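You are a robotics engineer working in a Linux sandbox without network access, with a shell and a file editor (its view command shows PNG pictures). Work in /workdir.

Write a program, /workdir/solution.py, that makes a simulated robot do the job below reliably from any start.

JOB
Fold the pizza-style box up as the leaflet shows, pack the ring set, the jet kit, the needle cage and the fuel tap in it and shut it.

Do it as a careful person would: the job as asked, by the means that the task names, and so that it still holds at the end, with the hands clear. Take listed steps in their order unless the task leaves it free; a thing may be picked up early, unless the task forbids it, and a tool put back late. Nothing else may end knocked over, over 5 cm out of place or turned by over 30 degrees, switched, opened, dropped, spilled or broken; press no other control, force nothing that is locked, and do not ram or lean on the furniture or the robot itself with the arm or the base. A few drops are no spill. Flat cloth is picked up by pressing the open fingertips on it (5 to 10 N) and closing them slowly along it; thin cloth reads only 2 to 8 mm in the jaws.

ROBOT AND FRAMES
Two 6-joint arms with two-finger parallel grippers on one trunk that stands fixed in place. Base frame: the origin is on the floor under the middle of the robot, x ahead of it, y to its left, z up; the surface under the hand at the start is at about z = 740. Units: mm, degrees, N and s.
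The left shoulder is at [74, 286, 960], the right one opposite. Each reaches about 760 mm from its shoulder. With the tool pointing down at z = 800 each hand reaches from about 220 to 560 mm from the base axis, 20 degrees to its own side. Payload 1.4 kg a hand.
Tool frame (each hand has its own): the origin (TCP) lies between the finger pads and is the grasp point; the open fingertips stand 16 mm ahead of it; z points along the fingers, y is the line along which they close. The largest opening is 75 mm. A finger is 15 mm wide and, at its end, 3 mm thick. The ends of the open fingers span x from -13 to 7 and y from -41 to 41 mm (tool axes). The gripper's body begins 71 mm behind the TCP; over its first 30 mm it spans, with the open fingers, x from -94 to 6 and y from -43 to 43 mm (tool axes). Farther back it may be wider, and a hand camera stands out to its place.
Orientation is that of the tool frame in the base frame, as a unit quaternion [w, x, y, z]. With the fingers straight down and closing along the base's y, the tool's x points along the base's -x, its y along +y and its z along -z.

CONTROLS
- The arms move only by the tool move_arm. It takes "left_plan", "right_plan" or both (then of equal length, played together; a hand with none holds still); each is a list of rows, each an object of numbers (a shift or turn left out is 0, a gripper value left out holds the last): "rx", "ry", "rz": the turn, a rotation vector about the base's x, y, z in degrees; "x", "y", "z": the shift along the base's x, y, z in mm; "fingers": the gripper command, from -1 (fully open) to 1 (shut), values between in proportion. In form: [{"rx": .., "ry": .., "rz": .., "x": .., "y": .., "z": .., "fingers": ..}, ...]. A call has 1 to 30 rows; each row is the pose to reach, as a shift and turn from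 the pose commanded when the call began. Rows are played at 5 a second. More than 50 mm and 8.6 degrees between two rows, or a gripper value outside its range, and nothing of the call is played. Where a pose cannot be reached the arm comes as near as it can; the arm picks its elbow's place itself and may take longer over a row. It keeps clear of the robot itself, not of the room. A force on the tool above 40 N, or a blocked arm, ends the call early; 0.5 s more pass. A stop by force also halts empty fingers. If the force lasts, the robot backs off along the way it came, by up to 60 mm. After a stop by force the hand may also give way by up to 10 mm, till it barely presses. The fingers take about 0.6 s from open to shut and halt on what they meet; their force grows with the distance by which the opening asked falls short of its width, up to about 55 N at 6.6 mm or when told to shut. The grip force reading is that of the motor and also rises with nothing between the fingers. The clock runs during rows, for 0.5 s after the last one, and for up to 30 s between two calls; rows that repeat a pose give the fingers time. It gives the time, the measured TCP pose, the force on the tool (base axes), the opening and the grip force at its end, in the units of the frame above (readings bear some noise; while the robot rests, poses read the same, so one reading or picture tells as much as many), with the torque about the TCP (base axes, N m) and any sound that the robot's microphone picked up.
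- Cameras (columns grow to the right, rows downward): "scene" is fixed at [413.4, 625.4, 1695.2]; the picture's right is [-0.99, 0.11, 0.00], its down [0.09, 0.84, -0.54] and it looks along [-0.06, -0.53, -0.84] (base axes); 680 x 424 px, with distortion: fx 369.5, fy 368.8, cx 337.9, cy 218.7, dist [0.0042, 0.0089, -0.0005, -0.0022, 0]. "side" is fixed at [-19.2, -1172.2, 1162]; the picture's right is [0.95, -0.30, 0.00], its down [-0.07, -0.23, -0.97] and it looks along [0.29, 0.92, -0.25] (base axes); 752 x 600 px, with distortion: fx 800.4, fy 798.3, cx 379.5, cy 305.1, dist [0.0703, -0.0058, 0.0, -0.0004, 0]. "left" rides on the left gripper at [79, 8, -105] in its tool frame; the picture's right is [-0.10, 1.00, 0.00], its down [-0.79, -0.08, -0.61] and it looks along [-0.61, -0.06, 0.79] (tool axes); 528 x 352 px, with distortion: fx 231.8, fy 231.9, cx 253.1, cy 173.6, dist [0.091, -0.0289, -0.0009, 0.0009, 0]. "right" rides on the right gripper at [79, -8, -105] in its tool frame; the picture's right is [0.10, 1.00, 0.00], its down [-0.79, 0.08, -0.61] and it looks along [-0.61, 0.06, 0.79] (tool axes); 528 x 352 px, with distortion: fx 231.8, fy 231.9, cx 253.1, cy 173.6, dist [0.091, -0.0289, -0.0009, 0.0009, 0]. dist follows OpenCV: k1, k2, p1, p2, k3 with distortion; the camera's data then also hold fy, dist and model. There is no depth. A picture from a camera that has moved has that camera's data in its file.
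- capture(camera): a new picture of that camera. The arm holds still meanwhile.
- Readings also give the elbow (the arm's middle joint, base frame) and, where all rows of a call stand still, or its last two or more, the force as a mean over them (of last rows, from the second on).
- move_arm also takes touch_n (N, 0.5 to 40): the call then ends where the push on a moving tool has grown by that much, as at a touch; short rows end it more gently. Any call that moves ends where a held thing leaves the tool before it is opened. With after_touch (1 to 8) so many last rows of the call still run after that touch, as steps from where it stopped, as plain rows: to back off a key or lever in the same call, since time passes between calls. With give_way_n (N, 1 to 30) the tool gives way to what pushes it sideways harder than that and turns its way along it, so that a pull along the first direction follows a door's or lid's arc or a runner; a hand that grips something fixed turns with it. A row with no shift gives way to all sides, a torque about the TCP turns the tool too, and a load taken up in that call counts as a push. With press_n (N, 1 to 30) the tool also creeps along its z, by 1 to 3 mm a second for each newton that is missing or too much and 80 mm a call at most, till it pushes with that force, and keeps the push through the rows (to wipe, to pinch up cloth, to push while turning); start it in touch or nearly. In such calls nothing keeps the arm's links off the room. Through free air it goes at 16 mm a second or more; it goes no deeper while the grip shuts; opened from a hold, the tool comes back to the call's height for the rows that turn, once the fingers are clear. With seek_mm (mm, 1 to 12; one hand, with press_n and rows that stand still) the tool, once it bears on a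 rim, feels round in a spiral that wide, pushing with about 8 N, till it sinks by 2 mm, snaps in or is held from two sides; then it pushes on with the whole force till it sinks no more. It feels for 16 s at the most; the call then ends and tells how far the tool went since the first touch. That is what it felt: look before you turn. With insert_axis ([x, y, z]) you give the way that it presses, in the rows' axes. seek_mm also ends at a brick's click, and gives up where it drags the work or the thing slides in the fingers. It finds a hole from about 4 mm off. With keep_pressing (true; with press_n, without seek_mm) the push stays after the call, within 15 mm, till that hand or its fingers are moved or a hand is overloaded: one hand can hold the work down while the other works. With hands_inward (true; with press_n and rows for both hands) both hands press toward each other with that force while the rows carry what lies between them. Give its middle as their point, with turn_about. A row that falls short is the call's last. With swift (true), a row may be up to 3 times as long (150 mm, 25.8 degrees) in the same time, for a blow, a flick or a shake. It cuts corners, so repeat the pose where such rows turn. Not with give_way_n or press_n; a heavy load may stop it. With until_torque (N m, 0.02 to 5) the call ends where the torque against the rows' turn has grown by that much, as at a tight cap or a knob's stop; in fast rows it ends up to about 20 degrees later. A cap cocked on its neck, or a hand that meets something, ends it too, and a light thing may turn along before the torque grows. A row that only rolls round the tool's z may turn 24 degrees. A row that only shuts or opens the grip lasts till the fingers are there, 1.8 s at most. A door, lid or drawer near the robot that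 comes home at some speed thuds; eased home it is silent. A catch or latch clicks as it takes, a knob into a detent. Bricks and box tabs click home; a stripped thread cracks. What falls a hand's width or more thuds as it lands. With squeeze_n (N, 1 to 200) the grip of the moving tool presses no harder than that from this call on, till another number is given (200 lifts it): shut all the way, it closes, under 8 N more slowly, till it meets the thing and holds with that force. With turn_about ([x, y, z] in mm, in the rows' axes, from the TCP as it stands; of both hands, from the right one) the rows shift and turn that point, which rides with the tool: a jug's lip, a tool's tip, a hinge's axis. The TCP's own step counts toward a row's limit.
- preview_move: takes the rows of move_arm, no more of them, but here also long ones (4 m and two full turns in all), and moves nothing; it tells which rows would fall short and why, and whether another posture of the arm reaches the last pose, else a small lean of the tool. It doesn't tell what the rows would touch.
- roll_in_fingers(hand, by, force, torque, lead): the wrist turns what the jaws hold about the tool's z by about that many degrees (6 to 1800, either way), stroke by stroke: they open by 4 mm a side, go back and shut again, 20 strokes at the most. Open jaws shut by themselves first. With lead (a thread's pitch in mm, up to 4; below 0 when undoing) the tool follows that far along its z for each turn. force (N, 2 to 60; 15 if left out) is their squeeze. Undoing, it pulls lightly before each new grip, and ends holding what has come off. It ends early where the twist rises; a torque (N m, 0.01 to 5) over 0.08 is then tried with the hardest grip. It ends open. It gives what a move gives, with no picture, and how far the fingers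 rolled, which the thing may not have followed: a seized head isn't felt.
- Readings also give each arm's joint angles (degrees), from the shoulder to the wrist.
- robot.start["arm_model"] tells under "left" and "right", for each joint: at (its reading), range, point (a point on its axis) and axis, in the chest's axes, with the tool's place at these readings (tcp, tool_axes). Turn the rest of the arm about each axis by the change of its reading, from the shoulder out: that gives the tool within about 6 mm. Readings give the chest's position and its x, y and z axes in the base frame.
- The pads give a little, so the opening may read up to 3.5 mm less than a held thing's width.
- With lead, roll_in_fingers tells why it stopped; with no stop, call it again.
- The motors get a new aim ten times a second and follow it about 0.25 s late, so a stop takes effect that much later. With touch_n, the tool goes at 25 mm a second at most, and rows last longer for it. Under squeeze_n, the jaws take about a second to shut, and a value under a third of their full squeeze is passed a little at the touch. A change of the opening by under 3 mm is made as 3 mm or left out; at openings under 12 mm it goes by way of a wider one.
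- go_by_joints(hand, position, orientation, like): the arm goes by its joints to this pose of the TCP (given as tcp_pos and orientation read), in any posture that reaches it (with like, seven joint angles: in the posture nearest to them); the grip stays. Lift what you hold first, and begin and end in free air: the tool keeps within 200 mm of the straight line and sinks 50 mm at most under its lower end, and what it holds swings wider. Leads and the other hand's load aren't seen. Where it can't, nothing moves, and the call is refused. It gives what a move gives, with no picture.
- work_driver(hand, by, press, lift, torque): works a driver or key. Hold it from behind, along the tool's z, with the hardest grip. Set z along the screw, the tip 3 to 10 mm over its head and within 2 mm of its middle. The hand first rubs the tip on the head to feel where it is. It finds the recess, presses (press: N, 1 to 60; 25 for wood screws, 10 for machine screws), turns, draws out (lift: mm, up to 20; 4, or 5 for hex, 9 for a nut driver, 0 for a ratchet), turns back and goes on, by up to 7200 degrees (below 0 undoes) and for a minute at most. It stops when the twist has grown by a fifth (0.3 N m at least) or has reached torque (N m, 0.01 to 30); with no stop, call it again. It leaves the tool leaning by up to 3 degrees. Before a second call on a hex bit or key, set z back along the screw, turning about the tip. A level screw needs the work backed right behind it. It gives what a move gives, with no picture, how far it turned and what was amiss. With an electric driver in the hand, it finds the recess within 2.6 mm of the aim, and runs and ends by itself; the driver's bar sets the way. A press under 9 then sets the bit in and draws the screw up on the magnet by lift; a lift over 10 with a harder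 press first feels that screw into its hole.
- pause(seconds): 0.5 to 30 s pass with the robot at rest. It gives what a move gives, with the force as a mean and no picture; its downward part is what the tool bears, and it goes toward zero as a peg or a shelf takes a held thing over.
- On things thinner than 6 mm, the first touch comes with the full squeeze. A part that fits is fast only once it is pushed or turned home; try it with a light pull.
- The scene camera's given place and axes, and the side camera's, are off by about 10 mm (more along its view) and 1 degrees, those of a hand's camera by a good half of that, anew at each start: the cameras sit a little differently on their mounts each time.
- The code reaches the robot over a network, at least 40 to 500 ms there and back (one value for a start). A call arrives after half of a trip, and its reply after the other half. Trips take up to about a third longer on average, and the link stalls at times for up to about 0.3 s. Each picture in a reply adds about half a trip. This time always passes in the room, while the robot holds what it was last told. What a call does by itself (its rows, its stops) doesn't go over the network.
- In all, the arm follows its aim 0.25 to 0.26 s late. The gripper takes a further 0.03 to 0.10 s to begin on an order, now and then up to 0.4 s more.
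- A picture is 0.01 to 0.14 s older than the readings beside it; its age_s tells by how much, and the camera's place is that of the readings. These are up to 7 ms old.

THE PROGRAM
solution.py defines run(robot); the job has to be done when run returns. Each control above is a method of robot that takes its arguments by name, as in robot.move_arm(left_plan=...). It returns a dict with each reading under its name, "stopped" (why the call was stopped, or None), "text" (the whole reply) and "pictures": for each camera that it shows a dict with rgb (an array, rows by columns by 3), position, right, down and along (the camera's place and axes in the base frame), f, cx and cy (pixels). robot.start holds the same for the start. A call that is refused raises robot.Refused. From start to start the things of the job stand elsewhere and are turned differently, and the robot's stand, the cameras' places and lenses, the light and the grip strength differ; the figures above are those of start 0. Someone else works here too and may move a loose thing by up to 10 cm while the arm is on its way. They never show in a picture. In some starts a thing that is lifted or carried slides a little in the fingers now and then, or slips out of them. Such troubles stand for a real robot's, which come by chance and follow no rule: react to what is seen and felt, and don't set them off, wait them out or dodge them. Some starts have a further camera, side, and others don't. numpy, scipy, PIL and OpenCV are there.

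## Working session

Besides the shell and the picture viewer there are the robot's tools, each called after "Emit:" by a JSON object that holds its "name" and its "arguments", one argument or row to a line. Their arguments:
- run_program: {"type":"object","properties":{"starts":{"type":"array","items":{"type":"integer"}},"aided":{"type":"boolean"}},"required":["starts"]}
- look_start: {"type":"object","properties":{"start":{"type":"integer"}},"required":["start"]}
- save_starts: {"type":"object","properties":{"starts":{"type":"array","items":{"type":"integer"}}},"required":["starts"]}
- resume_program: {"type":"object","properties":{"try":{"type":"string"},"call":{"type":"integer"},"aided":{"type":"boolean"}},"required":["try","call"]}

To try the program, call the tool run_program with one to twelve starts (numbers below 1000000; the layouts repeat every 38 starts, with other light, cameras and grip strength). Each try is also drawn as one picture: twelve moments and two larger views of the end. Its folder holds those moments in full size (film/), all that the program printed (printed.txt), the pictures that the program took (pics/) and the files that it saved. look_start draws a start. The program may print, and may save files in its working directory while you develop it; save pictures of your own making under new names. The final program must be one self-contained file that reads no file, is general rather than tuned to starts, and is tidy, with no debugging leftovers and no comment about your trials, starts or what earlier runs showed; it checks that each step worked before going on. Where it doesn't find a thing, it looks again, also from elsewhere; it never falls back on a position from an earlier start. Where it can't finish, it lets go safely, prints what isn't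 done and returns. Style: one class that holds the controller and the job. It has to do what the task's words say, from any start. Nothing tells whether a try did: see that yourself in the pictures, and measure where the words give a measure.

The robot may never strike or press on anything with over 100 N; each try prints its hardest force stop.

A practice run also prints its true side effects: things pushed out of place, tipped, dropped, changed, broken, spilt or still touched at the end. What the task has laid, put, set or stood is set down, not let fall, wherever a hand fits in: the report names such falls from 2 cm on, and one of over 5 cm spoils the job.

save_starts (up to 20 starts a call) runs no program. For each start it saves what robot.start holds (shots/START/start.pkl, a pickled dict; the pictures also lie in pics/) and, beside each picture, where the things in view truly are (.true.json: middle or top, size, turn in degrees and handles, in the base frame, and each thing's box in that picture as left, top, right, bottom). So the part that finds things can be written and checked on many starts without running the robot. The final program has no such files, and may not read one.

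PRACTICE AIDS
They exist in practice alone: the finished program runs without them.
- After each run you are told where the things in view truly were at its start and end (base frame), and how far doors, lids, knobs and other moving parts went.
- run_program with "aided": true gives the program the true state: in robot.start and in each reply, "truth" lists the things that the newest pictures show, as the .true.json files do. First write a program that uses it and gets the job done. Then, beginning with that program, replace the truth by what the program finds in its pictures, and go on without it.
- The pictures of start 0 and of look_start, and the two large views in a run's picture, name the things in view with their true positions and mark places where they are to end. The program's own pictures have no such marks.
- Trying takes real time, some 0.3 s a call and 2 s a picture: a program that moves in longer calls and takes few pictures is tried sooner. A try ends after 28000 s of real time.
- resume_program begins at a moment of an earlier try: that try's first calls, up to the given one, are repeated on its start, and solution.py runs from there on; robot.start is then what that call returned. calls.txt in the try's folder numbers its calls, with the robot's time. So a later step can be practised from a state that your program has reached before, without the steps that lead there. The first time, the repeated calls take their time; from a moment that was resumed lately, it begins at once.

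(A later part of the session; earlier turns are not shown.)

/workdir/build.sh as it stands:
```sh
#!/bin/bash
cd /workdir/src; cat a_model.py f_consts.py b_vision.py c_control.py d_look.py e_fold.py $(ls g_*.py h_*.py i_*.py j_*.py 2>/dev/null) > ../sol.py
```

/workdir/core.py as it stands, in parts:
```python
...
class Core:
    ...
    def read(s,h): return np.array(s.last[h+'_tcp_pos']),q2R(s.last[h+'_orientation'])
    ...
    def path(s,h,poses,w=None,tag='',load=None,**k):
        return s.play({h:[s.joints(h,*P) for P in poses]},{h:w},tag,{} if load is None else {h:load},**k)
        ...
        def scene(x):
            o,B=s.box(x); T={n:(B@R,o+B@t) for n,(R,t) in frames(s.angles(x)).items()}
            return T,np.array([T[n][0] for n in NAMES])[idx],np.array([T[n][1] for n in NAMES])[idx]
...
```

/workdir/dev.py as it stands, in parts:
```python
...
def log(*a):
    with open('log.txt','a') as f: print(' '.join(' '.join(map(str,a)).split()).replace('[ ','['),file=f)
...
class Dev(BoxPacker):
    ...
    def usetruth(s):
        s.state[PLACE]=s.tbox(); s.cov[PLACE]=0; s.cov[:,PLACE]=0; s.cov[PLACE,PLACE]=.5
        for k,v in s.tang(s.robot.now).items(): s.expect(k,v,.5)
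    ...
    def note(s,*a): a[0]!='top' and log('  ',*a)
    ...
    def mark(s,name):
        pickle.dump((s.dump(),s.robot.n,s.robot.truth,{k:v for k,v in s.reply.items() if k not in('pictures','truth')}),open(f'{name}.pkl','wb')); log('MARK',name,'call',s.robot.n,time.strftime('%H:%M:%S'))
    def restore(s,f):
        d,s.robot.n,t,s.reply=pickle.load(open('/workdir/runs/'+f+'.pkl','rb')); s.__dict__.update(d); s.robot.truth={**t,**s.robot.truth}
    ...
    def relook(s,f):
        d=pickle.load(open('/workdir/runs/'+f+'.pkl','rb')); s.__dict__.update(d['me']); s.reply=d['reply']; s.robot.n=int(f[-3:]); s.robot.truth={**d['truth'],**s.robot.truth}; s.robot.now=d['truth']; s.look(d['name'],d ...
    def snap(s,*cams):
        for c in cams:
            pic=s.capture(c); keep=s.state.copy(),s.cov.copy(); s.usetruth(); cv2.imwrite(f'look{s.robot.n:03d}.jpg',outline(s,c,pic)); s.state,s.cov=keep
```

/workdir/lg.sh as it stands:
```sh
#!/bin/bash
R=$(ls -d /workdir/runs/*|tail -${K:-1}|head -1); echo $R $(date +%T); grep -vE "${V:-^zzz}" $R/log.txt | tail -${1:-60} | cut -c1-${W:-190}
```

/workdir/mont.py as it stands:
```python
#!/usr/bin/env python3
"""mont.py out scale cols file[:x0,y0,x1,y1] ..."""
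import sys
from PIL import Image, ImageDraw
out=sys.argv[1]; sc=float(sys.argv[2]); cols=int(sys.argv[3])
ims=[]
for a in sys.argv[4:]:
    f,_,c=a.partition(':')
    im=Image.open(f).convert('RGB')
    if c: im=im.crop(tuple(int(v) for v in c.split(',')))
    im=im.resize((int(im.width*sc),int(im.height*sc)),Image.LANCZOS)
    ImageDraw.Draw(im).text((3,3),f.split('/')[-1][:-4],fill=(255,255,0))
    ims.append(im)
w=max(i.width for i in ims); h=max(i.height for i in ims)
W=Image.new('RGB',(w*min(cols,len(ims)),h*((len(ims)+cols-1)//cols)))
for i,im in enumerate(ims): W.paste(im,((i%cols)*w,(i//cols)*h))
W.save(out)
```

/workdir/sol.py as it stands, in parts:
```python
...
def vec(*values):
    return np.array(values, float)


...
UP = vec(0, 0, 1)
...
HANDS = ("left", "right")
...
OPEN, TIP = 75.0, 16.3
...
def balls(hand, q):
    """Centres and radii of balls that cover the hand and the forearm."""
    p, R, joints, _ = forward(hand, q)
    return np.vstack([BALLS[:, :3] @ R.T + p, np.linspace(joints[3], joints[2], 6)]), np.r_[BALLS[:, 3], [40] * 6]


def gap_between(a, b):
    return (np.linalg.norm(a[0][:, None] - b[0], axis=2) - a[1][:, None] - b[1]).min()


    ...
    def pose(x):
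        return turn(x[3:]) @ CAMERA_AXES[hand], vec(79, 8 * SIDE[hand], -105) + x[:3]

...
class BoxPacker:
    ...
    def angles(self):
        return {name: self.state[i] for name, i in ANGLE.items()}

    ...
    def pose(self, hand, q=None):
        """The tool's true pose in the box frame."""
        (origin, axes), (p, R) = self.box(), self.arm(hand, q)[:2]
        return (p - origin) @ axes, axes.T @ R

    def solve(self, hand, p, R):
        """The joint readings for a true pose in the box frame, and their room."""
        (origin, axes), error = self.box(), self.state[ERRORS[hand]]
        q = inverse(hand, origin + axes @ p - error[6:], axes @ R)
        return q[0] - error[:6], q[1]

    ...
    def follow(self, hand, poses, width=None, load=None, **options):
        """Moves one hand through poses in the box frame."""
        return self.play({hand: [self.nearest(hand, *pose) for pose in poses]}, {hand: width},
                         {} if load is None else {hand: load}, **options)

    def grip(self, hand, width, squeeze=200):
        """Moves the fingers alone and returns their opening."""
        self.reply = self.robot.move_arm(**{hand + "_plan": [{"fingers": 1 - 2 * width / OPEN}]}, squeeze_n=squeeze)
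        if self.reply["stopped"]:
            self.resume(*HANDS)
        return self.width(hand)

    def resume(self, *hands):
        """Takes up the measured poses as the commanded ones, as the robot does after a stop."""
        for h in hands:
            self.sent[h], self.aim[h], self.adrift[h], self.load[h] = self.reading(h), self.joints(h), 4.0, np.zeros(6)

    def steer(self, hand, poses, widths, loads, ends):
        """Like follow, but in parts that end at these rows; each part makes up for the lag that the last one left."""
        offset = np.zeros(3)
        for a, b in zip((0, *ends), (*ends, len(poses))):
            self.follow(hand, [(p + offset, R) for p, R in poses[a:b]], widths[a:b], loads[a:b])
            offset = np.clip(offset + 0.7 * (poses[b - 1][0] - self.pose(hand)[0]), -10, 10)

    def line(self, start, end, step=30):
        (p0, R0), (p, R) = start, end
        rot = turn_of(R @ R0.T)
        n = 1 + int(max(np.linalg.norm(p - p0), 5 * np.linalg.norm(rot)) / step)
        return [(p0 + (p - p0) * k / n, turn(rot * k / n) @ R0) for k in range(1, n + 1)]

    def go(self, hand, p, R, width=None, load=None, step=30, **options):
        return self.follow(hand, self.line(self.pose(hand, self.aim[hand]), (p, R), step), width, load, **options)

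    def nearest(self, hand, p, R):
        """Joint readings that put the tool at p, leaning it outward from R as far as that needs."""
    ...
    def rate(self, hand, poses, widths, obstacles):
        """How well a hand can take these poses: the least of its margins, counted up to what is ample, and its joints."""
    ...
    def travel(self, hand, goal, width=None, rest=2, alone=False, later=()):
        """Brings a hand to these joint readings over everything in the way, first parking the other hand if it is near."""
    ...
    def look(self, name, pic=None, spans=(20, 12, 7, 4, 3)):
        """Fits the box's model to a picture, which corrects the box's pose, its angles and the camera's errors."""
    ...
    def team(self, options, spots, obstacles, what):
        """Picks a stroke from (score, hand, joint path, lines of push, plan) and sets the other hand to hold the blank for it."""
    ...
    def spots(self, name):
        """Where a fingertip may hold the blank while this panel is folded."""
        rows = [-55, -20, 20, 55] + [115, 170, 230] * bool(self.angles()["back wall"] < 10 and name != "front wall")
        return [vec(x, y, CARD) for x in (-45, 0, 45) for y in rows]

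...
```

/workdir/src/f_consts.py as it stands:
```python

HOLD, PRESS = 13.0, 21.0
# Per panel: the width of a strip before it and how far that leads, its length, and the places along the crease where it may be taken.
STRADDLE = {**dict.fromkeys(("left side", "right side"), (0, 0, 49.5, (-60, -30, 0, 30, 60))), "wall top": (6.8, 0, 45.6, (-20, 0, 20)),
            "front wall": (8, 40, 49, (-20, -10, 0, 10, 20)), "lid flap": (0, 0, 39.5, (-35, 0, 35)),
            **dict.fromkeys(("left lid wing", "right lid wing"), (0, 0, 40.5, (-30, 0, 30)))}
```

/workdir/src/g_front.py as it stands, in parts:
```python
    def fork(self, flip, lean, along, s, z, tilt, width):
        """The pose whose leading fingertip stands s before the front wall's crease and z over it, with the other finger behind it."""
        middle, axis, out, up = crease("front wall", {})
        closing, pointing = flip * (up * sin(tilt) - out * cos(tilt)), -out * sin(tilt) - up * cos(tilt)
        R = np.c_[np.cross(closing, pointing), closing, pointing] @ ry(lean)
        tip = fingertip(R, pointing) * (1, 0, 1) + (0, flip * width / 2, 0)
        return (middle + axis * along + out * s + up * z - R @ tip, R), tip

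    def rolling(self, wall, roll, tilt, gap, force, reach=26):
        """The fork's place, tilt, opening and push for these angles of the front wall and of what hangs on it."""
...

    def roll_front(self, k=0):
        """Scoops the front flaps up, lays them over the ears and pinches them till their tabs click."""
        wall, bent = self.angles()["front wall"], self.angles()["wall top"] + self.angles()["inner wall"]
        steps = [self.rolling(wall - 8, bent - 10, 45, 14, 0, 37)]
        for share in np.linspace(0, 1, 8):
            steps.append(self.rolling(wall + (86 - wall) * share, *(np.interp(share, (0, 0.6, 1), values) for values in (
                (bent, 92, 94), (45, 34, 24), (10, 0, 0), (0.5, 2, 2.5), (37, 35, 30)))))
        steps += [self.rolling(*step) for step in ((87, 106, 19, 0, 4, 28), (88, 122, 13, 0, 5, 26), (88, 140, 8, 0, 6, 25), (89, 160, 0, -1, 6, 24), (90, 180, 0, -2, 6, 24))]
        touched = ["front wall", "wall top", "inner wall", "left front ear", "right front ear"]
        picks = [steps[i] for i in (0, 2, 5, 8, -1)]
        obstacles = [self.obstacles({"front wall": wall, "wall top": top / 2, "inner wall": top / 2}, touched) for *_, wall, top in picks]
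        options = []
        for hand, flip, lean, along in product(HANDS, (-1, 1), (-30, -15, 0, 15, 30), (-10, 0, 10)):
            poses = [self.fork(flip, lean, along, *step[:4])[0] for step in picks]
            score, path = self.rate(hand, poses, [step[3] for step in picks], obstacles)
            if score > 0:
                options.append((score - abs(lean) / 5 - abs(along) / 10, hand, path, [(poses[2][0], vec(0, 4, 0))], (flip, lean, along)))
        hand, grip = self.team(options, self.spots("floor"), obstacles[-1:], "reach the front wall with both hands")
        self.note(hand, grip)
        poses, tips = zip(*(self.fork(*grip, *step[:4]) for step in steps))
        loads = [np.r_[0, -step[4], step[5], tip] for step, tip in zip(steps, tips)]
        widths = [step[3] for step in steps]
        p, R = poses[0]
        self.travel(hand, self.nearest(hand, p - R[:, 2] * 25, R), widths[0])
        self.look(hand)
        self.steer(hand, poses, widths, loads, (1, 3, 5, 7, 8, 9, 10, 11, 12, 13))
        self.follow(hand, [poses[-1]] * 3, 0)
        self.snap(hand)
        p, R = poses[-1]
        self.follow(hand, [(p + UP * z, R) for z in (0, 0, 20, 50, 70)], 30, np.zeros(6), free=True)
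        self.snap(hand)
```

View /workdir/start0/pics/000_scene.png

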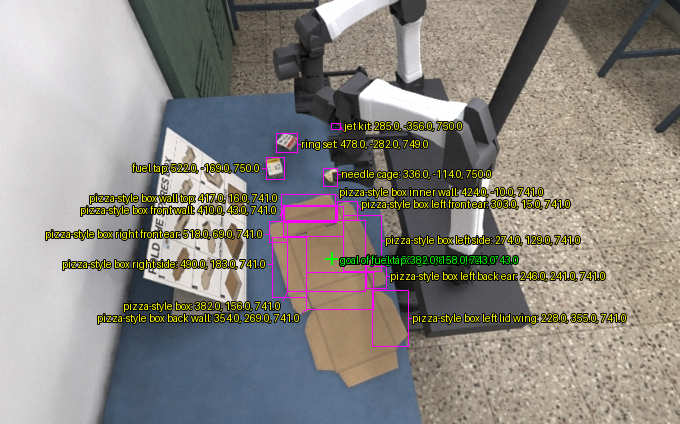

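```bash
cd /workdir && W=230 ./lg.sh 40; ls runs/045_start7 runs/045_start7/film; cat runs/045_start7/printed.txt | head; ls runs | tail -8
```

```text
/workdir/runs/045_start7 09:48:40
start 09:46:23
strokes [0, 11]
choose reach the front wall with both hands 11 40.0 right 74 6
right (1, 0, 0)
127 352s travel r:[-1 -178 84] e[-2.2 -4.2 -7.3] a[0 0 0] F[1 0 3] w44/0 D4 | 405 -13 11
128 look right 97/149 d [2.3 -3.4 1.2] boxerr [-0.1 0.1 -0.5] | 405 -13 11
129 353s roll_front r:[-5 -155 68] e[-5.6 1.1 -5.9] a[0 1 0] F[8 -2 -3] w44/0 D17 | 405 -13 11
130 355s roll_front r:[3 -126 76] e[-1.7 1.6 -2.7] a[1 0 0] F[8 -3 -2] w44/0 D8 | 405 -13 11 FW=64 WT=31
131 356s roll_front r:[2 -106 70] e[-0.6 1.8 -2.3] a[1 0 0] F[7 -1 -1] w44/0 D3 | 405 -13 11 FW=75 WT=40 IW=38
132 358s roll_front r:[3 -93 66] e[1 1.4 -0.5] a[1 -1 0] F[3 -2 -1] w44/1 D10 | 405 -13 11 LFE=94 FW=85 WT=44 IW=42
133 359s roll_front r:[2 -89 66] e[1.9 0.1 2 ] a[1 -1 0] F[-1 -1 0] w41/1 D2 | 405 -13 11 LFE=97 RFE=93 FW=86 IW=44
134 360s roll_front r:[2 -84 62] e[2.9 0.4 1.6] a[1 -1 0] F[-3 -2 5] w41/1 D18 | 405 -13 11 LS=82 LFE=104 RFE=100 FW=92 IW=49
135 361s roll_front r:[2 -82 62] e[3.8 1.4 6.9] a[2 0 0] F[-4 -3 9] w37/1 D29 | 405 -13 11 IW=52
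136 363s roll_front r:[2 -81 61] e[4.5 2.6 15 ] a[2 -1 -1] F[-5 -3 14] w33/7 D40 | 405 -13 11 LS=84 LFE=101 RFE=98 WT=37 IW=68
137 364s roll_front r:[-2 -84 29] e[1.9 2.1 -8.7] a[0 0 0] F[-2 -1 6] w26/2 D18 | 405 -13 11 LS=87 LFE=89 RFE=89 FW=88 WT=62 IW=96
138 366s roll_front r:[-4 -85 35] e[-1.6 0.9 -12.7] a[0 -1 0] F[-6 -3 -2] w16/3 D6 | 405 -12 11 t3 WT=63 IW=107 BW=2
139 367s roll_front r:[-4 -88 39] e[-5 0.6 -13.3] a[-1 0 0] F[-11 0 -2] w9/15 D9 | 405 -12 11 t3 FW=90 IW=116
140 368s roll_front r:[-3 -88 29] e[-3.8 -1 -14 ] a[-1 0 0] F[-7 -1 2] w8/57 D11 | 405 -13 11 BW=0
142 371s roll_front r:[1 -84 112] e[0 3.1 -0.7] a[1 0 0] F[-1 1 -3] w30/0 D16 | 405 -13 11 LS=79 LFE=86 FW=53 WT=35 IW=65
MARK front call 143 09:47:06
runs/045_start7:
calls.txt
film
film.png
front.pkl
log.txt
look128.jpg
look128.pkl
look141.jpg
look143.jpg
pics
printed.txt
solution.py

runs/045_start7/film:
00_313s.png
01_313s.png
02_330s.png
03_330s.png
04_330s.png
05_352s.png
06_352s.png
07_371s.png
08_371s.png
09_371s.png
10_371s.png
11_371s.png
038_start7
039_start7
040_start7
041_start7
042_start7
043_start7
044_start7
045_start7
```

```bash
cd /workdir && python3 mont.py v/m.png 0.6 2 runs/045_start7/look128.jpg runs/045_start7/look141.jpg runs/045_start7/look143.jpg; python3 -c "
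import json,glob
t=json.load(open(sorted(glob.glob('shots/7/pics/*scene.true.json'))[0]))
for x in (t if isinstance(t,list) else t['things']): print(x)
" | cut -c1-420 | head -30
```

```text
{'name': 'pizza-style box', 'centre': [380.0, 66.0, 741.0], 'size': [173.0, 183.0, 3.0], 'yaw': 10.0, 'tilt': 0, 'foot_top_z': [740.0, 743.0], 'box': [280, 203, 374, 276]}
{'name': 'ring set', 'centre': [274.0, -379.0, 749.0], 'size': [54.0, 54.0, 18.0], 'yaw': 7.0, 'tilt': 0, 'foot_top_z': [740.0, 758.0]}
{'name': 'pizza-style box inside', 'top': [379.0, 67.0, 743.0], 'size': [146.0, 146.0], 'yaw': 10.0}
{'name': 'jet kit', 'centre': [302.0, -273.0, 750.0], 'size': [60.0, 42.0, 20.0], 'yaw': 102.0, 'tilt': 0, 'foot_top_z': [740.0, 760.0]}
{'name': 'needle cage', 'centre': [389.0, -245.0, 750.0], 'size': [45.0, 40.0, 20.0], 'yaw': -100.0, 'tilt': 0, 'foot_top_z': [740.0, 760.0], 'box': [386, 158, 392, 170]}
{'name': 'fuel tap', 'centre': [463.0, -367.0, 750.0], 'size': [66.0, 46.0, 21.0], 'yaw': -101.0, 'tilt': 0, 'foot_top_z': [740.0, 761.0]}
{'name': 'pizza-style box left side', 'centre': [270.0, 47.0, 741.0], 'moves': 'turns', 'axis': [-0.17, 0.99, 0.0], 'pivot': [294.0, 51.0, 741.0], 'now': 0.0, 'shut_open': [90.0, 0.0], 'box': [350, 221, 392, 281]}
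{'name': 'pizza-style box left front ear', 'centre': [289.0, -69.0, 741.0], 'handles': [[303.0, -89.0, 741.0]], 'moves': 'turns', 'axis': [-0.99, -0.17, 0.0], 'pivot': [284.0, -40.0, 741.0], 'now': -0.0, 'shut_open': [90.0, 0.0], 'box': [375, 205, 396, 225]}
{'name': 'pizza-style box front wall', 'centre': [399.0, -49.0, 741.0], 'moves': 'turns', 'axis': [-0.99, -0.17, 0.0], 'pivot': [395.0, -25.0, 741.0], 'now': -0.0, 'shut_open': [90.0, 0.0], 'box': [311, 191, 380, 220]}
{'name': 'pizza-style box wall top', 'centre': [403.0, -77.0, 741.0], 'moves': 'turns', 'axis': [-0.99, -0.17, 0.0], 'pivot': [403.0, -73.0, 741.0], 'now': -0.0, 'shut_open': [90.0, 0.0], 'box': [320, 190, 379, 207]}
{'name': 'pizza-style box inner wall', 'centre': [408.0, -104.0, 741.0], 'handles': [[411.0, -119.0, 741.0]], 'moves': 'turns', 'axis': [-0.99, -0.17, 0.0], 'pivot': [404.0, -80.0, 741.0], 'now': 0.0, 'shut_open': [90.0, 0.0], 'box': [321, 180, 383, 205]}
{'name': 'pizza-style box left back ear', 'centre': [251.0, 161.0, 741.0], 'handles': [[257.0, 184.0, 741.0]], 'moves': 'turns', 'axis': [0.99, 0.17, 0.0], 'pivot': [255.0, 134.0, 741.0], 'now': 0.0, 'shut_open': [90.0, 0.0], 'box': [343, 274, 370, 299]}
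{'name': 'pizza-style box back wall', 'centre': [360.0, 180.0, 741.0], 'moves': 'turns', 'axis': [0.99, 0.17, 0.0], 'pivot': [364.0, 156.0, 741.0], 'now': -0.0, 'shut_open': [90.0, 0.0], 'box': [271, 253, 349, 292]}
{'name': 'pizza-style box right side', 'centre': [489.0, 84.0, 741.0], 'moves': 'turns', 'axis': [0.17, -0.99, 0.0], 'pivot': [465.0, 80.0, 741.0], 'now': 0.0, 'shut_open': [90.0, 0.0], 'box': [262, 199, 311, 253]}
{'name': 'pizza-style box right front ear', 'centre': [508.0, -32.0, 741.0], 'handles': [[508.0, -55.0, 741.0]], 'moves': 'turns', 'axis': [-0.99, -0.17, 0.0], 'pivot': [504.0, -3.0, 741.0], 'now': -0.0, 'shut_open': [90.0, 0.0], 'box': [295, 186, 319, 204]}
{'name': 'pizza-style box right back ear', 'centre': [470.0, 198.0, 741.0], 'handles': [[462.0, 218.0, 741.0]], 'moves': 'turns', 'axis': [0.99, 0.17, 0.0], 'pivot': [475.0, 171.0, 741.0], 'now': 0.0, 'shut_open': [90.0, 0.0], 'box': [255, 247, 279, 270]}
```

View /workdir/v/m.png

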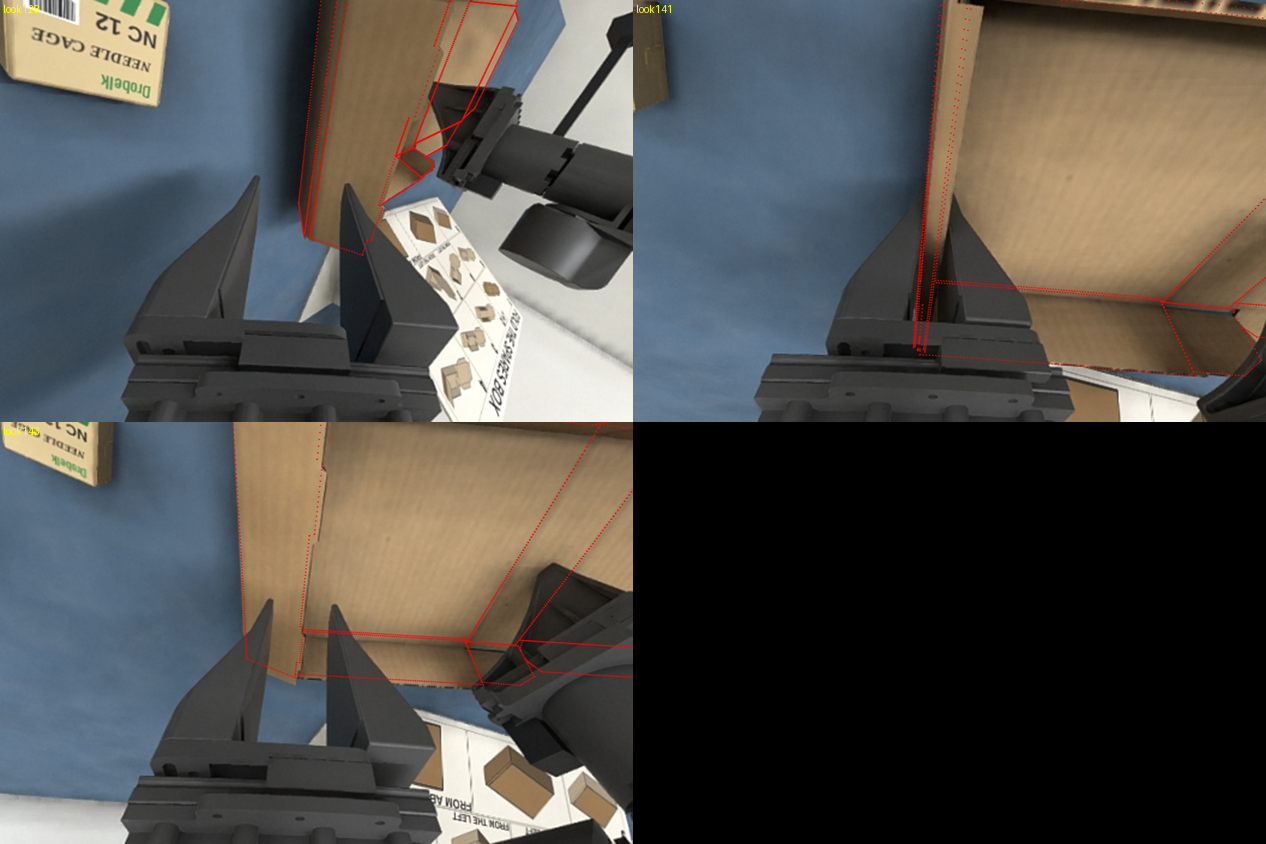

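```bash
cd /workdir && python3 - <<'E'
import re
s=open('src/g_front.py').read()
a=s.index("        self.steer(hand, poses, widths, loads, (1, 3")
s=s[:a]+'''        self.steer(hand, poses[:9], widths[:9], loads[:9], (1, 3, 5, 7))
        self.follow(hand, poses[9:12], widths[9:12], [load + (0, 0, -f, 0, 0, 0) for load, f in zip(loads[9:12], (3, 6, 8))], rest=2)
        self.follow(hand, poses[12:], [widths[12], 14], [np.r_[0, 0, -6, 0, 0, TIP]])
        for squeeze in (10, 14, 20):
            self.follow(hand, [self.fork(*grip, 8, 26, 0, 15)[0]] * 2, 15, np.zeros(6))
            self.note(self.grip(hand, 0, squeeze))
            for z, f in ((22, 10), (18, 18), (14, 24)):
                self.follow(hand, [self.fork(*grip, 5, z, 0, 10)[0]] * 2, None, [np.r_[0, 0, -g, 0, 0, TIP] for g in (f - 4, f)])
            self.follow(hand, [self.pose(hand)], 15, np.zeros(6))
        self.snap(hand)
        p, R = poses[-1]
        self.follow(hand, [(p + UP * z, R) for z in (0, 0, 20, 50, 70)], 30, np.zeros(6), free=True)
        self.snap(hand)
'''
open('src/g_front.py','w').write(s)
E
./build.sh; cat > solution.py <<'E'
import sys; sys.path.insert(0,'/workdir')
from dev import *
def run(robot):
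    s=Dev(robot); s.restore('045_start7/front')
    s.usetruth(); s.roll_front(); s.mark('front')
E
```

```text
(no output)
```

Emit:
{"name": "resume_program", "arguments": {
  "try": "045_start7",
  "call": 143,
  "aided": true
}}

```text
start 7: the program ran to its end; ended at 431 s after 30 calls; force stops 0; side effects: none; picture: runs/046_start7/film.png
truly, at the start (base frame, mm): pizza-style box middle [380.0, 66.0, 741.0], turned 10.0 degrees; ring set middle [274.0, -379.0, 749.0], turned 7.0 degrees; pizza-style box inside top [379.0, 67.0, 743.0], turned 10.0 degrees; jet kit middle [302.0, -273.0, 750.0], turned 102.0 degrees; needle cage middle [389.0, -245.0, 750.0], turned -100.0 degrees; fuel tap middle [463.0, -367.0, 750.0], turned -101.0 degrees; pizza-style box left side middle [270.0, 47.0, 741.0], turned to 0.0 degrees (shut 90.0, open 0.0); pizza-style box left front ear middle [289.0, -69.0, 741.0], turned to -0.0 degrees (shut 90.0, open 0.0); pizza-style box front wall middle [399.0, -49.0, 741.0], turned to -0.0 degrees (shut 90.0, open 0.0); pizza-style box wall top middle [403.0, -77.0, 741.0], turned to -0.0 degrees (shut 90.0, open 0.0); pizza-style box inner wall middle [408.0, -104.0, 741.0], turned to 0.0 degrees (shut 90.0, open 0.0); pizza-style box left back ear middle [251.0, 161.0, 741.0], turned to 0.0 degrees (shut 90.0, open 0.0); pizza-style box back wall middle [360.0, 180.0, 741.0], turned to -0.0 degrees (shut 90.0, open 0.0); pizza-style box right side middle [489.0, 84.0, 741.0], turned to 0.0 degrees (shut 90.0, open 0.0); pizza-style box right front ear middle [508.0, -32.0, 741.0], turned to -0.0 degrees (shut 90.0, open 0.0); pizza-style box right back ear middle [470.0, 198.0, 741.0], turned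 to 0.0 degrees (shut 90.0, open 0.0)
truly, at the end (base frame, mm): pizza-style box middle [405.0, -15.0, 742.0], turned 11.0 degrees; ring set middle [274.0, -379.0, 749.0], turned 7.0 degrees; pizza-style box inside top [405.0, -13.0, 743.0], turned 11.0 degrees; jet kit middle [302.0, -273.0, 750.0], turned 102.0 degrees; needle cage middle [389.0, -246.0, 750.0], turned -99.0 degrees; fuel tap middle [463.0, -367.0, 750.0], turned -101.0 degrees; pizza-style box back wall middle [383.0, 100.0, 742.0], turned to -0.0 degrees (shut 90.0, open 0.0); pizza-style box inner wall middle [424.0, -116.0, 801.0], turned to 64.7 degrees (shut 90.0, open 0.0); pizza-style box wall top middle [428.0, -134.0, 784.0], turned to 26.8 degrees (shut 90.0, open 0.0); pizza-style box front wall middle [425.0, -119.0, 761.0], turned to 52.6 degrees (shut 90.0, open 0.0); pizza-style box left back ear middle [294.0, 82.0, 766.0], turned to 0.4 degrees (shut 90.0, open 0.0); pizza-style box right back ear middle [474.0, 116.0, 765.0], turned to -3.2 degrees (shut 90.0, open 0.0); pizza-style box left front ear middle [361.0, -115.0, 771.0], turned to 86.2 degrees (shut 90.0, open 0.0); pizza-style box right front ear middle [482.0, -90.0, 770.0], turned to 88.3 degrees (shut 90.0, open 0.0); pizza-style box lid middle [362.0, 209.0, 741.0], turned to 0.0 degrees (shut 90.0, open 0.0); pizza-style box left side middle [315.0, -32.0, 766.0], turned to 79.4 degrees (shut 90.0, open 0.0)
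truly, parts that move: pizza-style box left side turns from 90 (shut) to 0 (open) degrees: 0 at the start, 0 to 92.1 on the way, 79.4 at the end; pizza-style box left front ear turns from 90 (shut) to 0 (open) degrees: -0 at the start, -0 to 123.4 on the way, 86.2 at the end; pizza-style box front wall turns from 90 (shut) to 0 (open) degrees: -0 at the start, -0 to 91.6 on the way, 52.6 at the end; pizza-style box wall top turns from 90 (shut) to 0 (open) degrees: -0 at the start, -0 to 63.9 on the way, 26.8 at the end; pizza-style box inner wall turns from 90 (shut) to 0 (open) degrees: 0 at the start, 0 to 116.4 on the way, 64.7 at the end; pizza-style box left back ear turns from 90 (shut) to 0 (open) degrees: 0 at the start, 0 to 0.4 on the way, 0.4 at the end; pizza-style box back wall turns from 90 (shut) to 0 (open) degrees: -0 at the start, -0 to 2.4 on the way, -0 at the end; pizza-style box right side turns from 90 (shut) to 0 (open) degrees: 0 at the start, 0 to 0 on the way, 0 at the end
```

```bash
cd /workdir && W=230 ./lg.sh 40
```

```text
/workdir/runs/046_start7 09:53:25
start 09:51:20
strokes [0, 12]
choose reach the front wall with both hands 12 40.0 right 72 6
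right (1, 0, 0)
144 376s travel r:[0 -153 73] e[-0.4 -3 -4.3] a[-1 0 0] F[0 1 3] w55/0 D6 | 405 -13 11
145 look right 104/172 d [-0.9 1. -1.6] boxerr [0. 0. -0.3] | 405 -13 11
146 378s roll_front r:[-4 -131 57] e[-4.2 2.1 -2.7] a[0 0 0] F[-3 0 3] w55/0 D6 | 405 -13 11
147 380s roll_front r:[0 -112 57] e[-4.1 2.1 -3.5] a[0 0 0] F[7 -1 -2] w49/0 D8 | 405 -13 11 FW=61 WT=37 IW=68
148 381s roll_front r:[0 -105 59] e[-4.8 -0.3 -6.4] a[0 1 0] F[6 -3 -2] w46/0 D8 | 405 -13 11 LFE=93 FW=66
149 383s roll_front r:[1 -95 62] e[-4.6 -2 -6.7] a[-1 1 0] F[1 -1 -2] w44/0 D13 | 405 -13 11 LFE=100 RFE=96 FW=72
150 384s roll_front r:[0 -87 63] e[-4.8 -4.4 -4.9] a[-1 1 0] F[1 -2 -1] w41/2 D11 | 405 -13 11 LS=82 LFE=111 RFE=106 FW=80
151 386s roll_front r:[-1 -82 61] e[-1.2 2 13.7] a[2 1 0] F[-5 -4 23] w27/7 D69 | 405 -13 11 LS=89 LFE=123 RFE=120 FW=92
152 388s roll_front r:[-1 -81 65] e[-1.6 6 22.2] a[4 1 0] F[-1 0 22] w18/22 D55 | 405 -13 11 LS=91 LFE=119 RFE=115 WT=15 IW=93
153 389s roll_front r:[1 -91 66] e[-0.1 16.2 22.5] a[4 0 0] F[5 3 14] w16/12 D41 | 405 -13 11 LFE=108 RFE=102 FW=85 WT=24
16.3
155 397s roll_front r:[-1 -91 63] e[-1.6 10.8 23.5] a[4 0 0] F[1 -1 25] w16/12 D68 | 405 -13 11 LFE=106 RFE=100 WT=26
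156 398s roll_front r:[-4 -93 57] e[-4.2 8.7 20.8] a[4 1 0] F[-1 0 33] w16/12 D91 | 405 -13 11
157 400s roll_front r:[0 -90 67] e[0.6 -1.1 0.5] a[0 0 0] F[0 0 7] w16/12 D0 | 405 -13 11 ['stopped in row 3 (right hand): the arm was blocked (hand on something outside); the commanded pose is now the measured one']
158 401s roll_front r:[0 -90 68] e[-0.1 0.3 0.9] a[0 0 0] F[-2 0 4] w16/12 D3 | 405 -13 11
159 402s roll_front r:[0 -92 65] e[-0.6 15.4 21.6] a[4 0 0] F[-1 2 17] w16/12 D40 | 405 -13 11 LFE=104 WT=27
16.3
161 409s roll_front r:[-1 -91 62] e[-1.5 10.5 22.6] a[4 0 0] F[-1 -1 29] w16/11 D68 | 405 -13 11 RFE=97 FW=83
162 411s roll_front r:[0 -91 67] e[0.6 -1.1 0.5] a[0 0 0] F[-1 -1 6] w16/11 D0 | 405 -13 11 LFE=103 ['stopped in row 3 (right hand): the arm was blocked (hand on something outside); the commanded pose is now the measured one']
163 413s roll_front r:[0 -91 66] e[0.6 -1.1 0.5] a[0 0 0] F[0 0 8] w16/11 D0 | 405 -13 11 WT=29 ['stopped in row 5 (right hand): the arm was blocked (hand on something outside); the commanded pose is now the measured one']
164 414s roll_front r:[0 -90 67] e[0.3 0.7 1.7] a[0 0 0] F[-2 -1 4] w16/11 D2 | 405 -13 11
165 415s roll_front r:[0 -92 65] e[-0.6 15 21.1] a[4 0 0] F[-5 1 16] w16/11 D39 | 405 -13 11 LFE=101 RFE=96
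15.6
167 423s roll_front r:[0 -91 62] e[-1.2 10.2 22.6] a[3 0 0] F[-3 -2 28] w15/17 D68 | 405 -13 11 WT=27 IW=97
168 424s roll_front r:[0 -91 67] e[-0.2 1.2 0.5] a[0 0 0] F[-1 1 6] w15/16 D0 | 405 -13 11 LFE=99 ['stopped in row 3 (right hand): the arm was blocked (hand on something outside); the commanded pose is now the measured one']
169 426s roll_front r:[0 -91 65] e[-0.2 1.2 0.5] a[0 0 0] F[1 0 7] w15/16 D0 | 405 -13 11 RFE=94 IW=98 ['stopped in row 5 (right hand): the arm was blocked (hand on something outside); the commanded pose is now the measured one']
170 428s roll_front r:[0 -90 68] e[0.2 0.4 2.4] a[0 0 0] F[-4 -2 4] w16/4 D2 | 405 -12 11 LS=88 LFE=89 RFE=89 FW=82 WT=34 IW=93
172 431s roll_front r:[-2 -87 105] e[-2.4 -0.3 -8.3] a[-1 0 0] F[1 0 -4] w30/0 D16 | 405 -15 11 LS=79 LFE=86 FW=53 WT=27 IW=65
MARK front call 173 09:52:59
```

```bash
cd /workdir
python3 - <<'E'
s=open('src/g_front.py').read()
a=s.index("    def roll_front")
s=s[:a]+'''    def roll_front(self, k=0):
        """Scoops the front flaps up, lays them over the ears and pinches them till their tabs click."""
        wall, bent = self.angles()["front wall"], self.angles()["wall top"] + self.angles()["inner wall"]
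        steps = [self.rolling(wall - 8, bent - 10, 45, 14, 0, 37)]
        for share in np.linspace(0, 1, 7):
            steps.append(self.rolling(wall + (80 - wall) * share, *(np.interp(share, (0, 0.6, 1), values) for values in (
                (bent, max(bent, 92), max(bent, 96)), (45, 34, 20), (10, 0, 0), (0.5, 2, 2.5), (37, 34, 29)))))
        steps += [(-24, 44, 12, 33, 0, -4, 82, 115), (-22, 24, 0, 28, 0, -4, 88, 150), (-8.3, 22, 0, 10, 0, -4, 90, 180)]
        touched = ["front wall", "wall top", "inner wall", "left front ear", "right front ear"]
        picks = [steps[i] for i in (0, 2, 5, 8, -1)]
        obstacles = [self.obstacles({"front wall": wall, "wall top": top / 2, "inner wall": top / 2}, touched) for *_, wall, top in picks]
        options = []
        for hand, flip, lean, along in product(HANDS, (-1, 1), (-30, -15, 0, 15, 30), (-10, 0, 10)):
            poses = [self.fork(flip, lean, along, *step[:4])[0] for step in picks]
            score, path = self.rate(hand, poses, [step[3] for step in picks], obstacles)
            if score > 0:
                options.append((score - abs(lean) / 5 - abs(along) / 10, hand, path, [(poses[2][0], vec(0, 4, 0))], (flip, lean, along)))
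        hand, grip = self.team(options, self.spots("floor"), obstacles[-1:], "reach the front wall with both hands")
        self.note(hand, grip)
        poses, tips = zip(*(self.fork(*grip, *step[:4]) for step in steps))
        loads = [np.r_[0, -step[4], step[5], tip] for step, tip in zip(steps, tips)]
        widths = [step[3] for step in steps]
        p, R = poses[0]
        self.travel(hand, self.nearest(hand, p - R[:, 2] * 25, R), widths[0])
        self.look(hand)
        self.steer(hand, poses[:-3], widths[:-3], loads[:-3], (1, 3, 5, 7))
        for force in (4, 7, 10, 13, 16):
            self.follow(hand, [poses[-3]] * 4, widths[-3], [np.r_[-UP * f, tips[-3]] for f in (force / 2, force, force, force)])
            if self.pose(hand)[0][2] < poses[-3][0][2] - 5:
                break
            self.follow(hand, [poses[-3]] * 3, widths[-3], np.r_[UP * 2, tips[-3]])
        self.follow(hand, self.line(poses[-3], poses[-2], 10), widths[-2], loads[-2])
        self.follow(hand, self.line(poses[-2], poses[-1], 5), [24, 20, 15], loads[-2])
        for squeeze in (10, 14, 20):
            self.follow(hand, [self.fork(*grip, -11, 26, 0, 15)[0]] * 2, 15, np.zeros(6))
            self.note(self.grip(hand, 0, squeeze))
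            for z, f in ((22, 10), (18, 18)):
                self.follow(hand, [self.fork(*grip, -8.3, z, 0, 10)[0]] * 2, None, [np.r_[0, 0, -g, 0, 0, TIP] for g in (f - 4, f)])
            self.follow(hand, [self.pose(hand)], 15, np.zeros(6))
        self.snap(hand)
        p, R = poses[-1]
        self.follow(hand, [(p + UP * z, R) for z in (0, 0, 20, 50, 70)], 30, np.zeros(6), free=True)
        self.snap(hand)
'''
open('src/g_front.py','w').write(s)
E
./build.sh
```

```text
(no output)
```

Emit:
{"name": "resume_program", "arguments": {
  "try": "045_start7",
  "call": 143,
  "aided": true
}}

```text
start 7: the program ran to its end; ended at 432 s after 37 calls; force stops 0; side effects: none; picture: runs/047_start7/film.png
truly, at the start (base frame, mm): pizza-style box middle [380.0, 66.0, 741.0], turned 10.0 degrees; ring set middle [274.0, -379.0, 749.0], turned 7.0 degrees; pizza-style box inside top [379.0, 67.0, 743.0], turned 10.0 degrees; jet kit middle [302.0, -273.0, 750.0], turned 102.0 degrees; needle cage middle [389.0, -245.0, 750.0], turned -100.0 degrees; fuel tap middle [463.0, -367.0, 750.0], turned -101.0 degrees; pizza-style box left side middle [270.0, 47.0, 741.0], turned to 0.0 degrees (shut 90.0, open 0.0); pizza-style box left front ear middle [289.0, -69.0, 741.0], turned to -0.0 degrees (shut 90.0, open 0.0); pizza-style box front wall middle [399.0, -49.0, 741.0], turned to -0.0 degrees (shut 90.0, open 0.0); pizza-style box wall top middle [403.0, -77.0, 741.0], turned to -0.0 degrees (shut 90.0, open 0.0); pizza-style box inner wall middle [408.0, -104.0, 741.0], turned to 0.0 degrees (shut 90.0, open 0.0); pizza-style box left back ear middle [251.0, 161.0, 741.0], turned to 0.0 degrees (shut 90.0, open 0.0); pizza-style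 box back wall middle [360.0, 180.0, 741.0], turned to -0.0 degrees (shut 90.0, open 0.0); pizza-style box right side middle [489.0, 84.0, 741.0], turned to 0.0 degrees (shut 90.0, open 0.0); pizza-style box right front ear middle [508.0, -32.0, 741.0], turned to -0.0 degrees (shut 90.0, open 0.0); pizza-style box right back ear middle [470.0, 198.0, 741.0], turned to 0.0 degrees (shut 90.0, open 0.0)
truly, at the end (base frame, mm): pizza-style box middle [408.0, -23.0, 767.0], turned 11.0 degrees; ring set middle [274.0, -379.0, 749.0], turned 7.0 degrees; pizza-style box inside top [408.0, -21.0, 768.0], turned 11.0 degrees; jet kit middle [302.0, -273.0, 750.0], turned 102.0 degrees; needle cage middle [389.0, -246.0, 750.0], turned -99.0 degrees; fuel tap middle [463.0, -367.0, 750.0], turned -101.0 degrees; pizza-style box wall top middle [424.0, -110.0, 837.0], turned to 35.9 degrees (shut 90.0, open 0.0); pizza-style box back wall middle [387.0, 89.0, 745.0], turned to 2.4 degrees (shut 90.0, open 0.0); pizza-style box inner wall middle [420.0, -86.0, 830.0], turned to 75.8 degrees (shut 90.0, open 0.0); pizza-style box front wall middle [425.0, -111.0, 809.0], turned to 78.6 degrees (shut 90.0, open 0.0); pizza-style box left front ear middle [364.0, -115.0, 811.0], turned to 87.8 degrees (shut 90.0, open 0.0); pizza-style box right front ear middle [482.0, -93.0, 811.0], turned to 87.8 degrees (shut 90.0, open 0.0); pizza-style box left back ear middle [299.0, 77.0, 768.0], turned to 0.4 degrees (shut 90.0, open 0.0); pizza-style box right back ear middle [476.0, 110.0, 768.0], turned to -3.2 degrees (shut 90.0, open 0.0); pizza-style box lid middle [367.0, 198.0, 741.0], turned to 8.8 degrees (shut 90.0, open 0.0); pizza-style box left side middle [320.0, -35.0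, 791.0], turned to 84.1 degrees (shut 90.0, open 0.0)
truly, parts that move: pizza-style box left side turns from 90 (shut) to 0 (open) degrees: 0 at the start, 0 to 92.5 on the way, 84.1 at the end; pizza-style box left front ear turns from 90 (shut) to 0 (open) degrees: -0 at the start, -0 to 124.3 on the way, 87.8 at the end; pizza-style box front wall turns from 90 (shut) to 0 (open) degrees: -0 at the start, -0 to 91.4 on the way, 78.6 at the end; pizza-style box wall top turns from 90 (shut) to 0 (open) degrees: -0 at the start, -0 to 60.3 on the way, 35.9 at the end; pizza-style box inner wall turns from 90 (shut) to 0 (open) degrees: 0 at the start, 0 to 120.5 on the way, 75.8 at the end; pizza-style box left back ear turns from 90 (shut) to 0 (open) degrees: 0 at the start, 0 to 0.4 on the way, 0.4 at the end; pizza-style box back wall turns from 90 (shut) to 0 (open) degrees: -0 at the start, -0.2 to 2.4 on the way, 2.4 at the end; pizza-style box right side turns from 90 (shut) to 0 (open) degrees: 0 at the start, 0 to 0 on the way, 0 at the end
```

```bash
cd /workdir && W=230 ./lg.sh 40
```

```text
/workdir/runs/047_start7 09:59:06
start 09:55:53
strokes [0, 12]
choose reach the front wall with both hands 12 40.0 right 73 6
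right (1, 0, 0)
144 376s travel r:[0 -154 73] e[-0.5 -3.1 -4.4] a[-1 0 0] F[1 1 3] w55/0 D6 | 405 -13 11
145 look right 106/173 d [-0.4 1.3 -1.3] boxerr [-0. 0. -0.3] | 405 -13 11
146 378s roll_front r:[-2 -132 57] e[-2.8 0.9 -3 ] a[0 0 0] F[0 -1 3] w55/0 D7 | 405 -13 11
147 380s roll_front r:[0 -111 56] e[-2.2 1.9 -3.6] a[0 0 0] F[9 -2 -2] w49/0 D7 | 405 -13 11 LFE=88 FW=64 WT=37 IW=67
148 381s roll_front r:[1 -102 60] e[-2.3 0.7 -3.9] a[0 0 0] F[5 -2 -1] w44/0 D4 | 405 -13 11 LFE=96 RFE=91 FW=70
149 382s roll_front r:[1 -93 63] e[-2.3 0 -3.4] a[0 0 0] F[0 -1 -1] w40/0 D9 | 405 -13 11 LS=81 LFE=105 RFE=100 FW=76
150 384s roll_front r:[1 -89 65] e[-2.3 -0.1 -2 ] a[0 0 0] F[0 -1 0] w38/2 D7 | 405 -13 11 LFE=108 RFE=104 FW=79
151 386s roll_front r:[0 -83 64] e[-0.5 3.7 6.2] a[1 0 0] F[-7 -3 7] w33/2 D27 | 405 -13 11 LS=86 LFE=118 RFE=112 FW=86 WT=35
152 387s roll_front r:[1 -83 65] e[0.1 3.9 7.3] a[1 0 0] F[-7 0 4] w33/1 D14 | 405 -13 11
153 389s roll_front r:[1 -83 62] e[0 3.9 4.3] a[1 0 0] F[-5 0 11] w33/3 D38 | 405 -13 11 LFE=119 RFE=114 IW=69
154 391s roll_front r:[1 -82 64] e[0.3 4.7 6.1] a[1 0 0] F[1 0 5] w33/2 D14 | 405 -13 11 LS=88
155 392s roll_front r:[0 -81 59] e[-0.7 6.1 0.9] a[2 0 0] F[0 2 16] w34/5 D55 | 405 -13 11 LS=90 LFE=124 RFE=118 FW=90
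156 394s roll_front r:[1 -82 63] e[0.3 5.5 5.4] a[2 0 0] F[-2 0 1] w33/2 D12 | 405 -13 11 LFE=121 RFE=115 FW=89 IW=71
157 396s roll_front r:[0 -81 57] e[-0.8 6.3 -1.3] a[2 0 0] F[5 2 21] w34/5 D65 | 405 -13 11 LS=92 LFE=124 RFE=118 FW=91
158 398s roll_front r:[1 -86 64] e[0 1.2 6.3] a[1 0 0] F[-6 -1 2] w33/0 D7 | 405 -13 11 LS=88 LFE=110 RFE=92 FW=83 WT=38 IW=72
159 400s roll_front r:[0 -87 55] e[-0.8 0.5 -2.7] a[0 0 0] F[0 0 21] w33/2 D70 | 405 -13 11 LS=92 LFE=108 RFE=90 FW=84 WT=39 IW=78
160 402s roll_front r:[1 -85 62] e[0.1 1.7 4.2] a[0 0 0] F[-1 -1 -3] w33/1 D20 | 405 -13 11 LS=89 LFE=100 RFE=88 FW=82 IW=77
161 404s roll_front r:[-3 -80 33] e[-4 3.3 -8.4] a[1 1 0] F[-7 -2 3] w28/0 D11 | 405 -13 11 LS=87 LFE=89 FW=89 WT=51 IW=102
162 406s roll_front r:[-3 -85 30] e[-0.6 1 -0.5] a[0 0 0] F[-1 0 -1] w15/1 D0 | 405 -13 11 WT=57 IW=114 ['stopped in row 3 (right hand): the held thing left the tool; the commanded pose is now the measured one']
163 408s roll_front r:[-2 -86 42] e[-2.4 2.4 -2 ] a[0 0 0] F[-1 2 -5] w15/1 D20 | 405 -13 11 t3 BW=2
9.9
165 411s roll_front r:[-1 -90 27] e[-1.8 -1.5 -12.3] a[0 1 0] F[-4 0 7] w8/29 D24 | 406 -14 11 RFE=90 FW=90 WT=60 IW=120 BW=-0
166 412s roll_front r:[-2 -89 25] e[-2.9 -0.8 -10.8] a[-1 1 0] F[3 0 15] w8/30 D42 | 406 -14 11
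167 414s roll_front r:[-5 -90 21] e[-2.6 -0.9 -3.7] a[0 0 0] F[-5 -1 -2] w15/1 D7 | 406 -19 11 WT=56 IW=116
168 415s roll_front r:[-2 -90 43] e[-2.7 -1.8 -0.7] a[-1 2 0] F[-1 1 -5] w15/2 D19 | 407 -18 11 t6 BW=2 LID=4
10.9
170 418s roll_front r:[-5 -93 25] e[-5.4 -5.1 -14.6] a[-1 1 0] F[1 0 2] w9/24 D14 | 405 -19 11 t1 WT=60 IW=120 BW=1 LID=1
171 420s roll_front r:[-7 -94 18] e[-7.8 -5.7 -18 ] a[-2 2 0] F[-6 -2 11] w9/23 D33 | 404 -19 11
172 421s roll_front r:[-6 -96 20] e[1.4 -1.6 2.3] a[0 0 0] F[-2 1 0] w15/2 D2 | 405 -22 11 WT=56 IW=116
173 422s roll_front r:[2 -91 45] e[0.8 -2.9 1.1] a[-1 0 0] F[0 0 -4] w15/2 D18 | 410 -20 12 t6 BW=2 LID=4
9.5
175 426s roll_front r:[-5 -94 20] e[-5.3 -5.4 -19.6] a[-2 1 -1] F[0 0 8] w9/16 D24 | 406 -19 10 WT=60 IW=120 BW=0 LID=-0
176 427s roll_front r:[-6 -94 18] e[-6.2 -5.6 -17.6] a[-2 2 0] F[-2 -1 11] w9/16 D34 | 406 -19 10
177 429s roll_front r:[-5 -97 19] e[0.8 -2.8 1.2] a[0 0 0] F[-3 -1 0] w15/0 D3 | 406 -22 11 WT=57 IW=116
179 431s roll_front r:[0 -86 109] e[-0.4 2.5 -0.4] a[0 0 0] F[-1 0 -4] w30/1 D17 | 410 -24 11 t12 RFE=88 FW=80 WT=37 IW=80 BW=2 LID=10
MARK front call 180 09:58:34
```

```bash
cd /workdir
cat > solution.py <<'E'
import sys; sys.path.insert(0,'/workdir')
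from dev import *
def run(robot):
    s=Dev(robot); s.relook('047_start7/look145'); s.reply=robot.start; s.robot.n=162; s.resume(*HANDS); s.usetruth()
    hand='right'
    p,R=s.pose(hand); log(p,R)
    for lean in (-30,30):
        (p,R),tip=s.fork(1,lean,0,-11,26,0,15); log(lean,p+R@vec(-94,0,-71),s.solve(hand,p,R))
    lean=max((-30,30),key=lambda l:-(s.fork(1,l,0,-11,26,0,15)[0][1]@vec(-94,0,-71))[2])
    (p,R),tip=s.fork(1,lean,0,-11,26,0,15); along=(R@vec(-94,0,-71))[0]/2
    heel=vec(-94,0,-71)
    end=s.fork(1,lean,along,-12,26,0,17)[0]; log(end[0],end[0]+end[1]@heel,s.solve(hand,*end), gap_between(balls(hand,s.solve(hand,*end)[0]),balls('left',s.aim['left'])))
    s.follow('left',[s.pose('left')],load=np.r_[-UP*10,0,0,TIP])
    s.go(hand,*end,17,np.zeros(6),step=15,free=True)
    s.snap(hand,'scene')
    end=s.fork(1,lean,along,-9.3,20,0,12)[0]
    s.follow(hand,[end]*3,12,np.r_[-UP*4,heel])
    s.note(s.grip(hand,0,8))
    for f in (8,14,20,25):
        s.follow(hand,[end]*3,None,[np.r_[-UP*g,heel] for g in (f-4,f-2,f)])
    s.snap(hand)
    s.follow(hand,[end]*4,30,[np.r_[-UP*g,heel] for g in (20,20,10,0)],squeeze_n=200)
    s.follow(hand,[(end[0]+UP*z,end[1]) for z in (20,50,70)],30,np.zeros(6),free=True)
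    s.snap(hand); s.mark('front')
E
```

```text
(no output)
```

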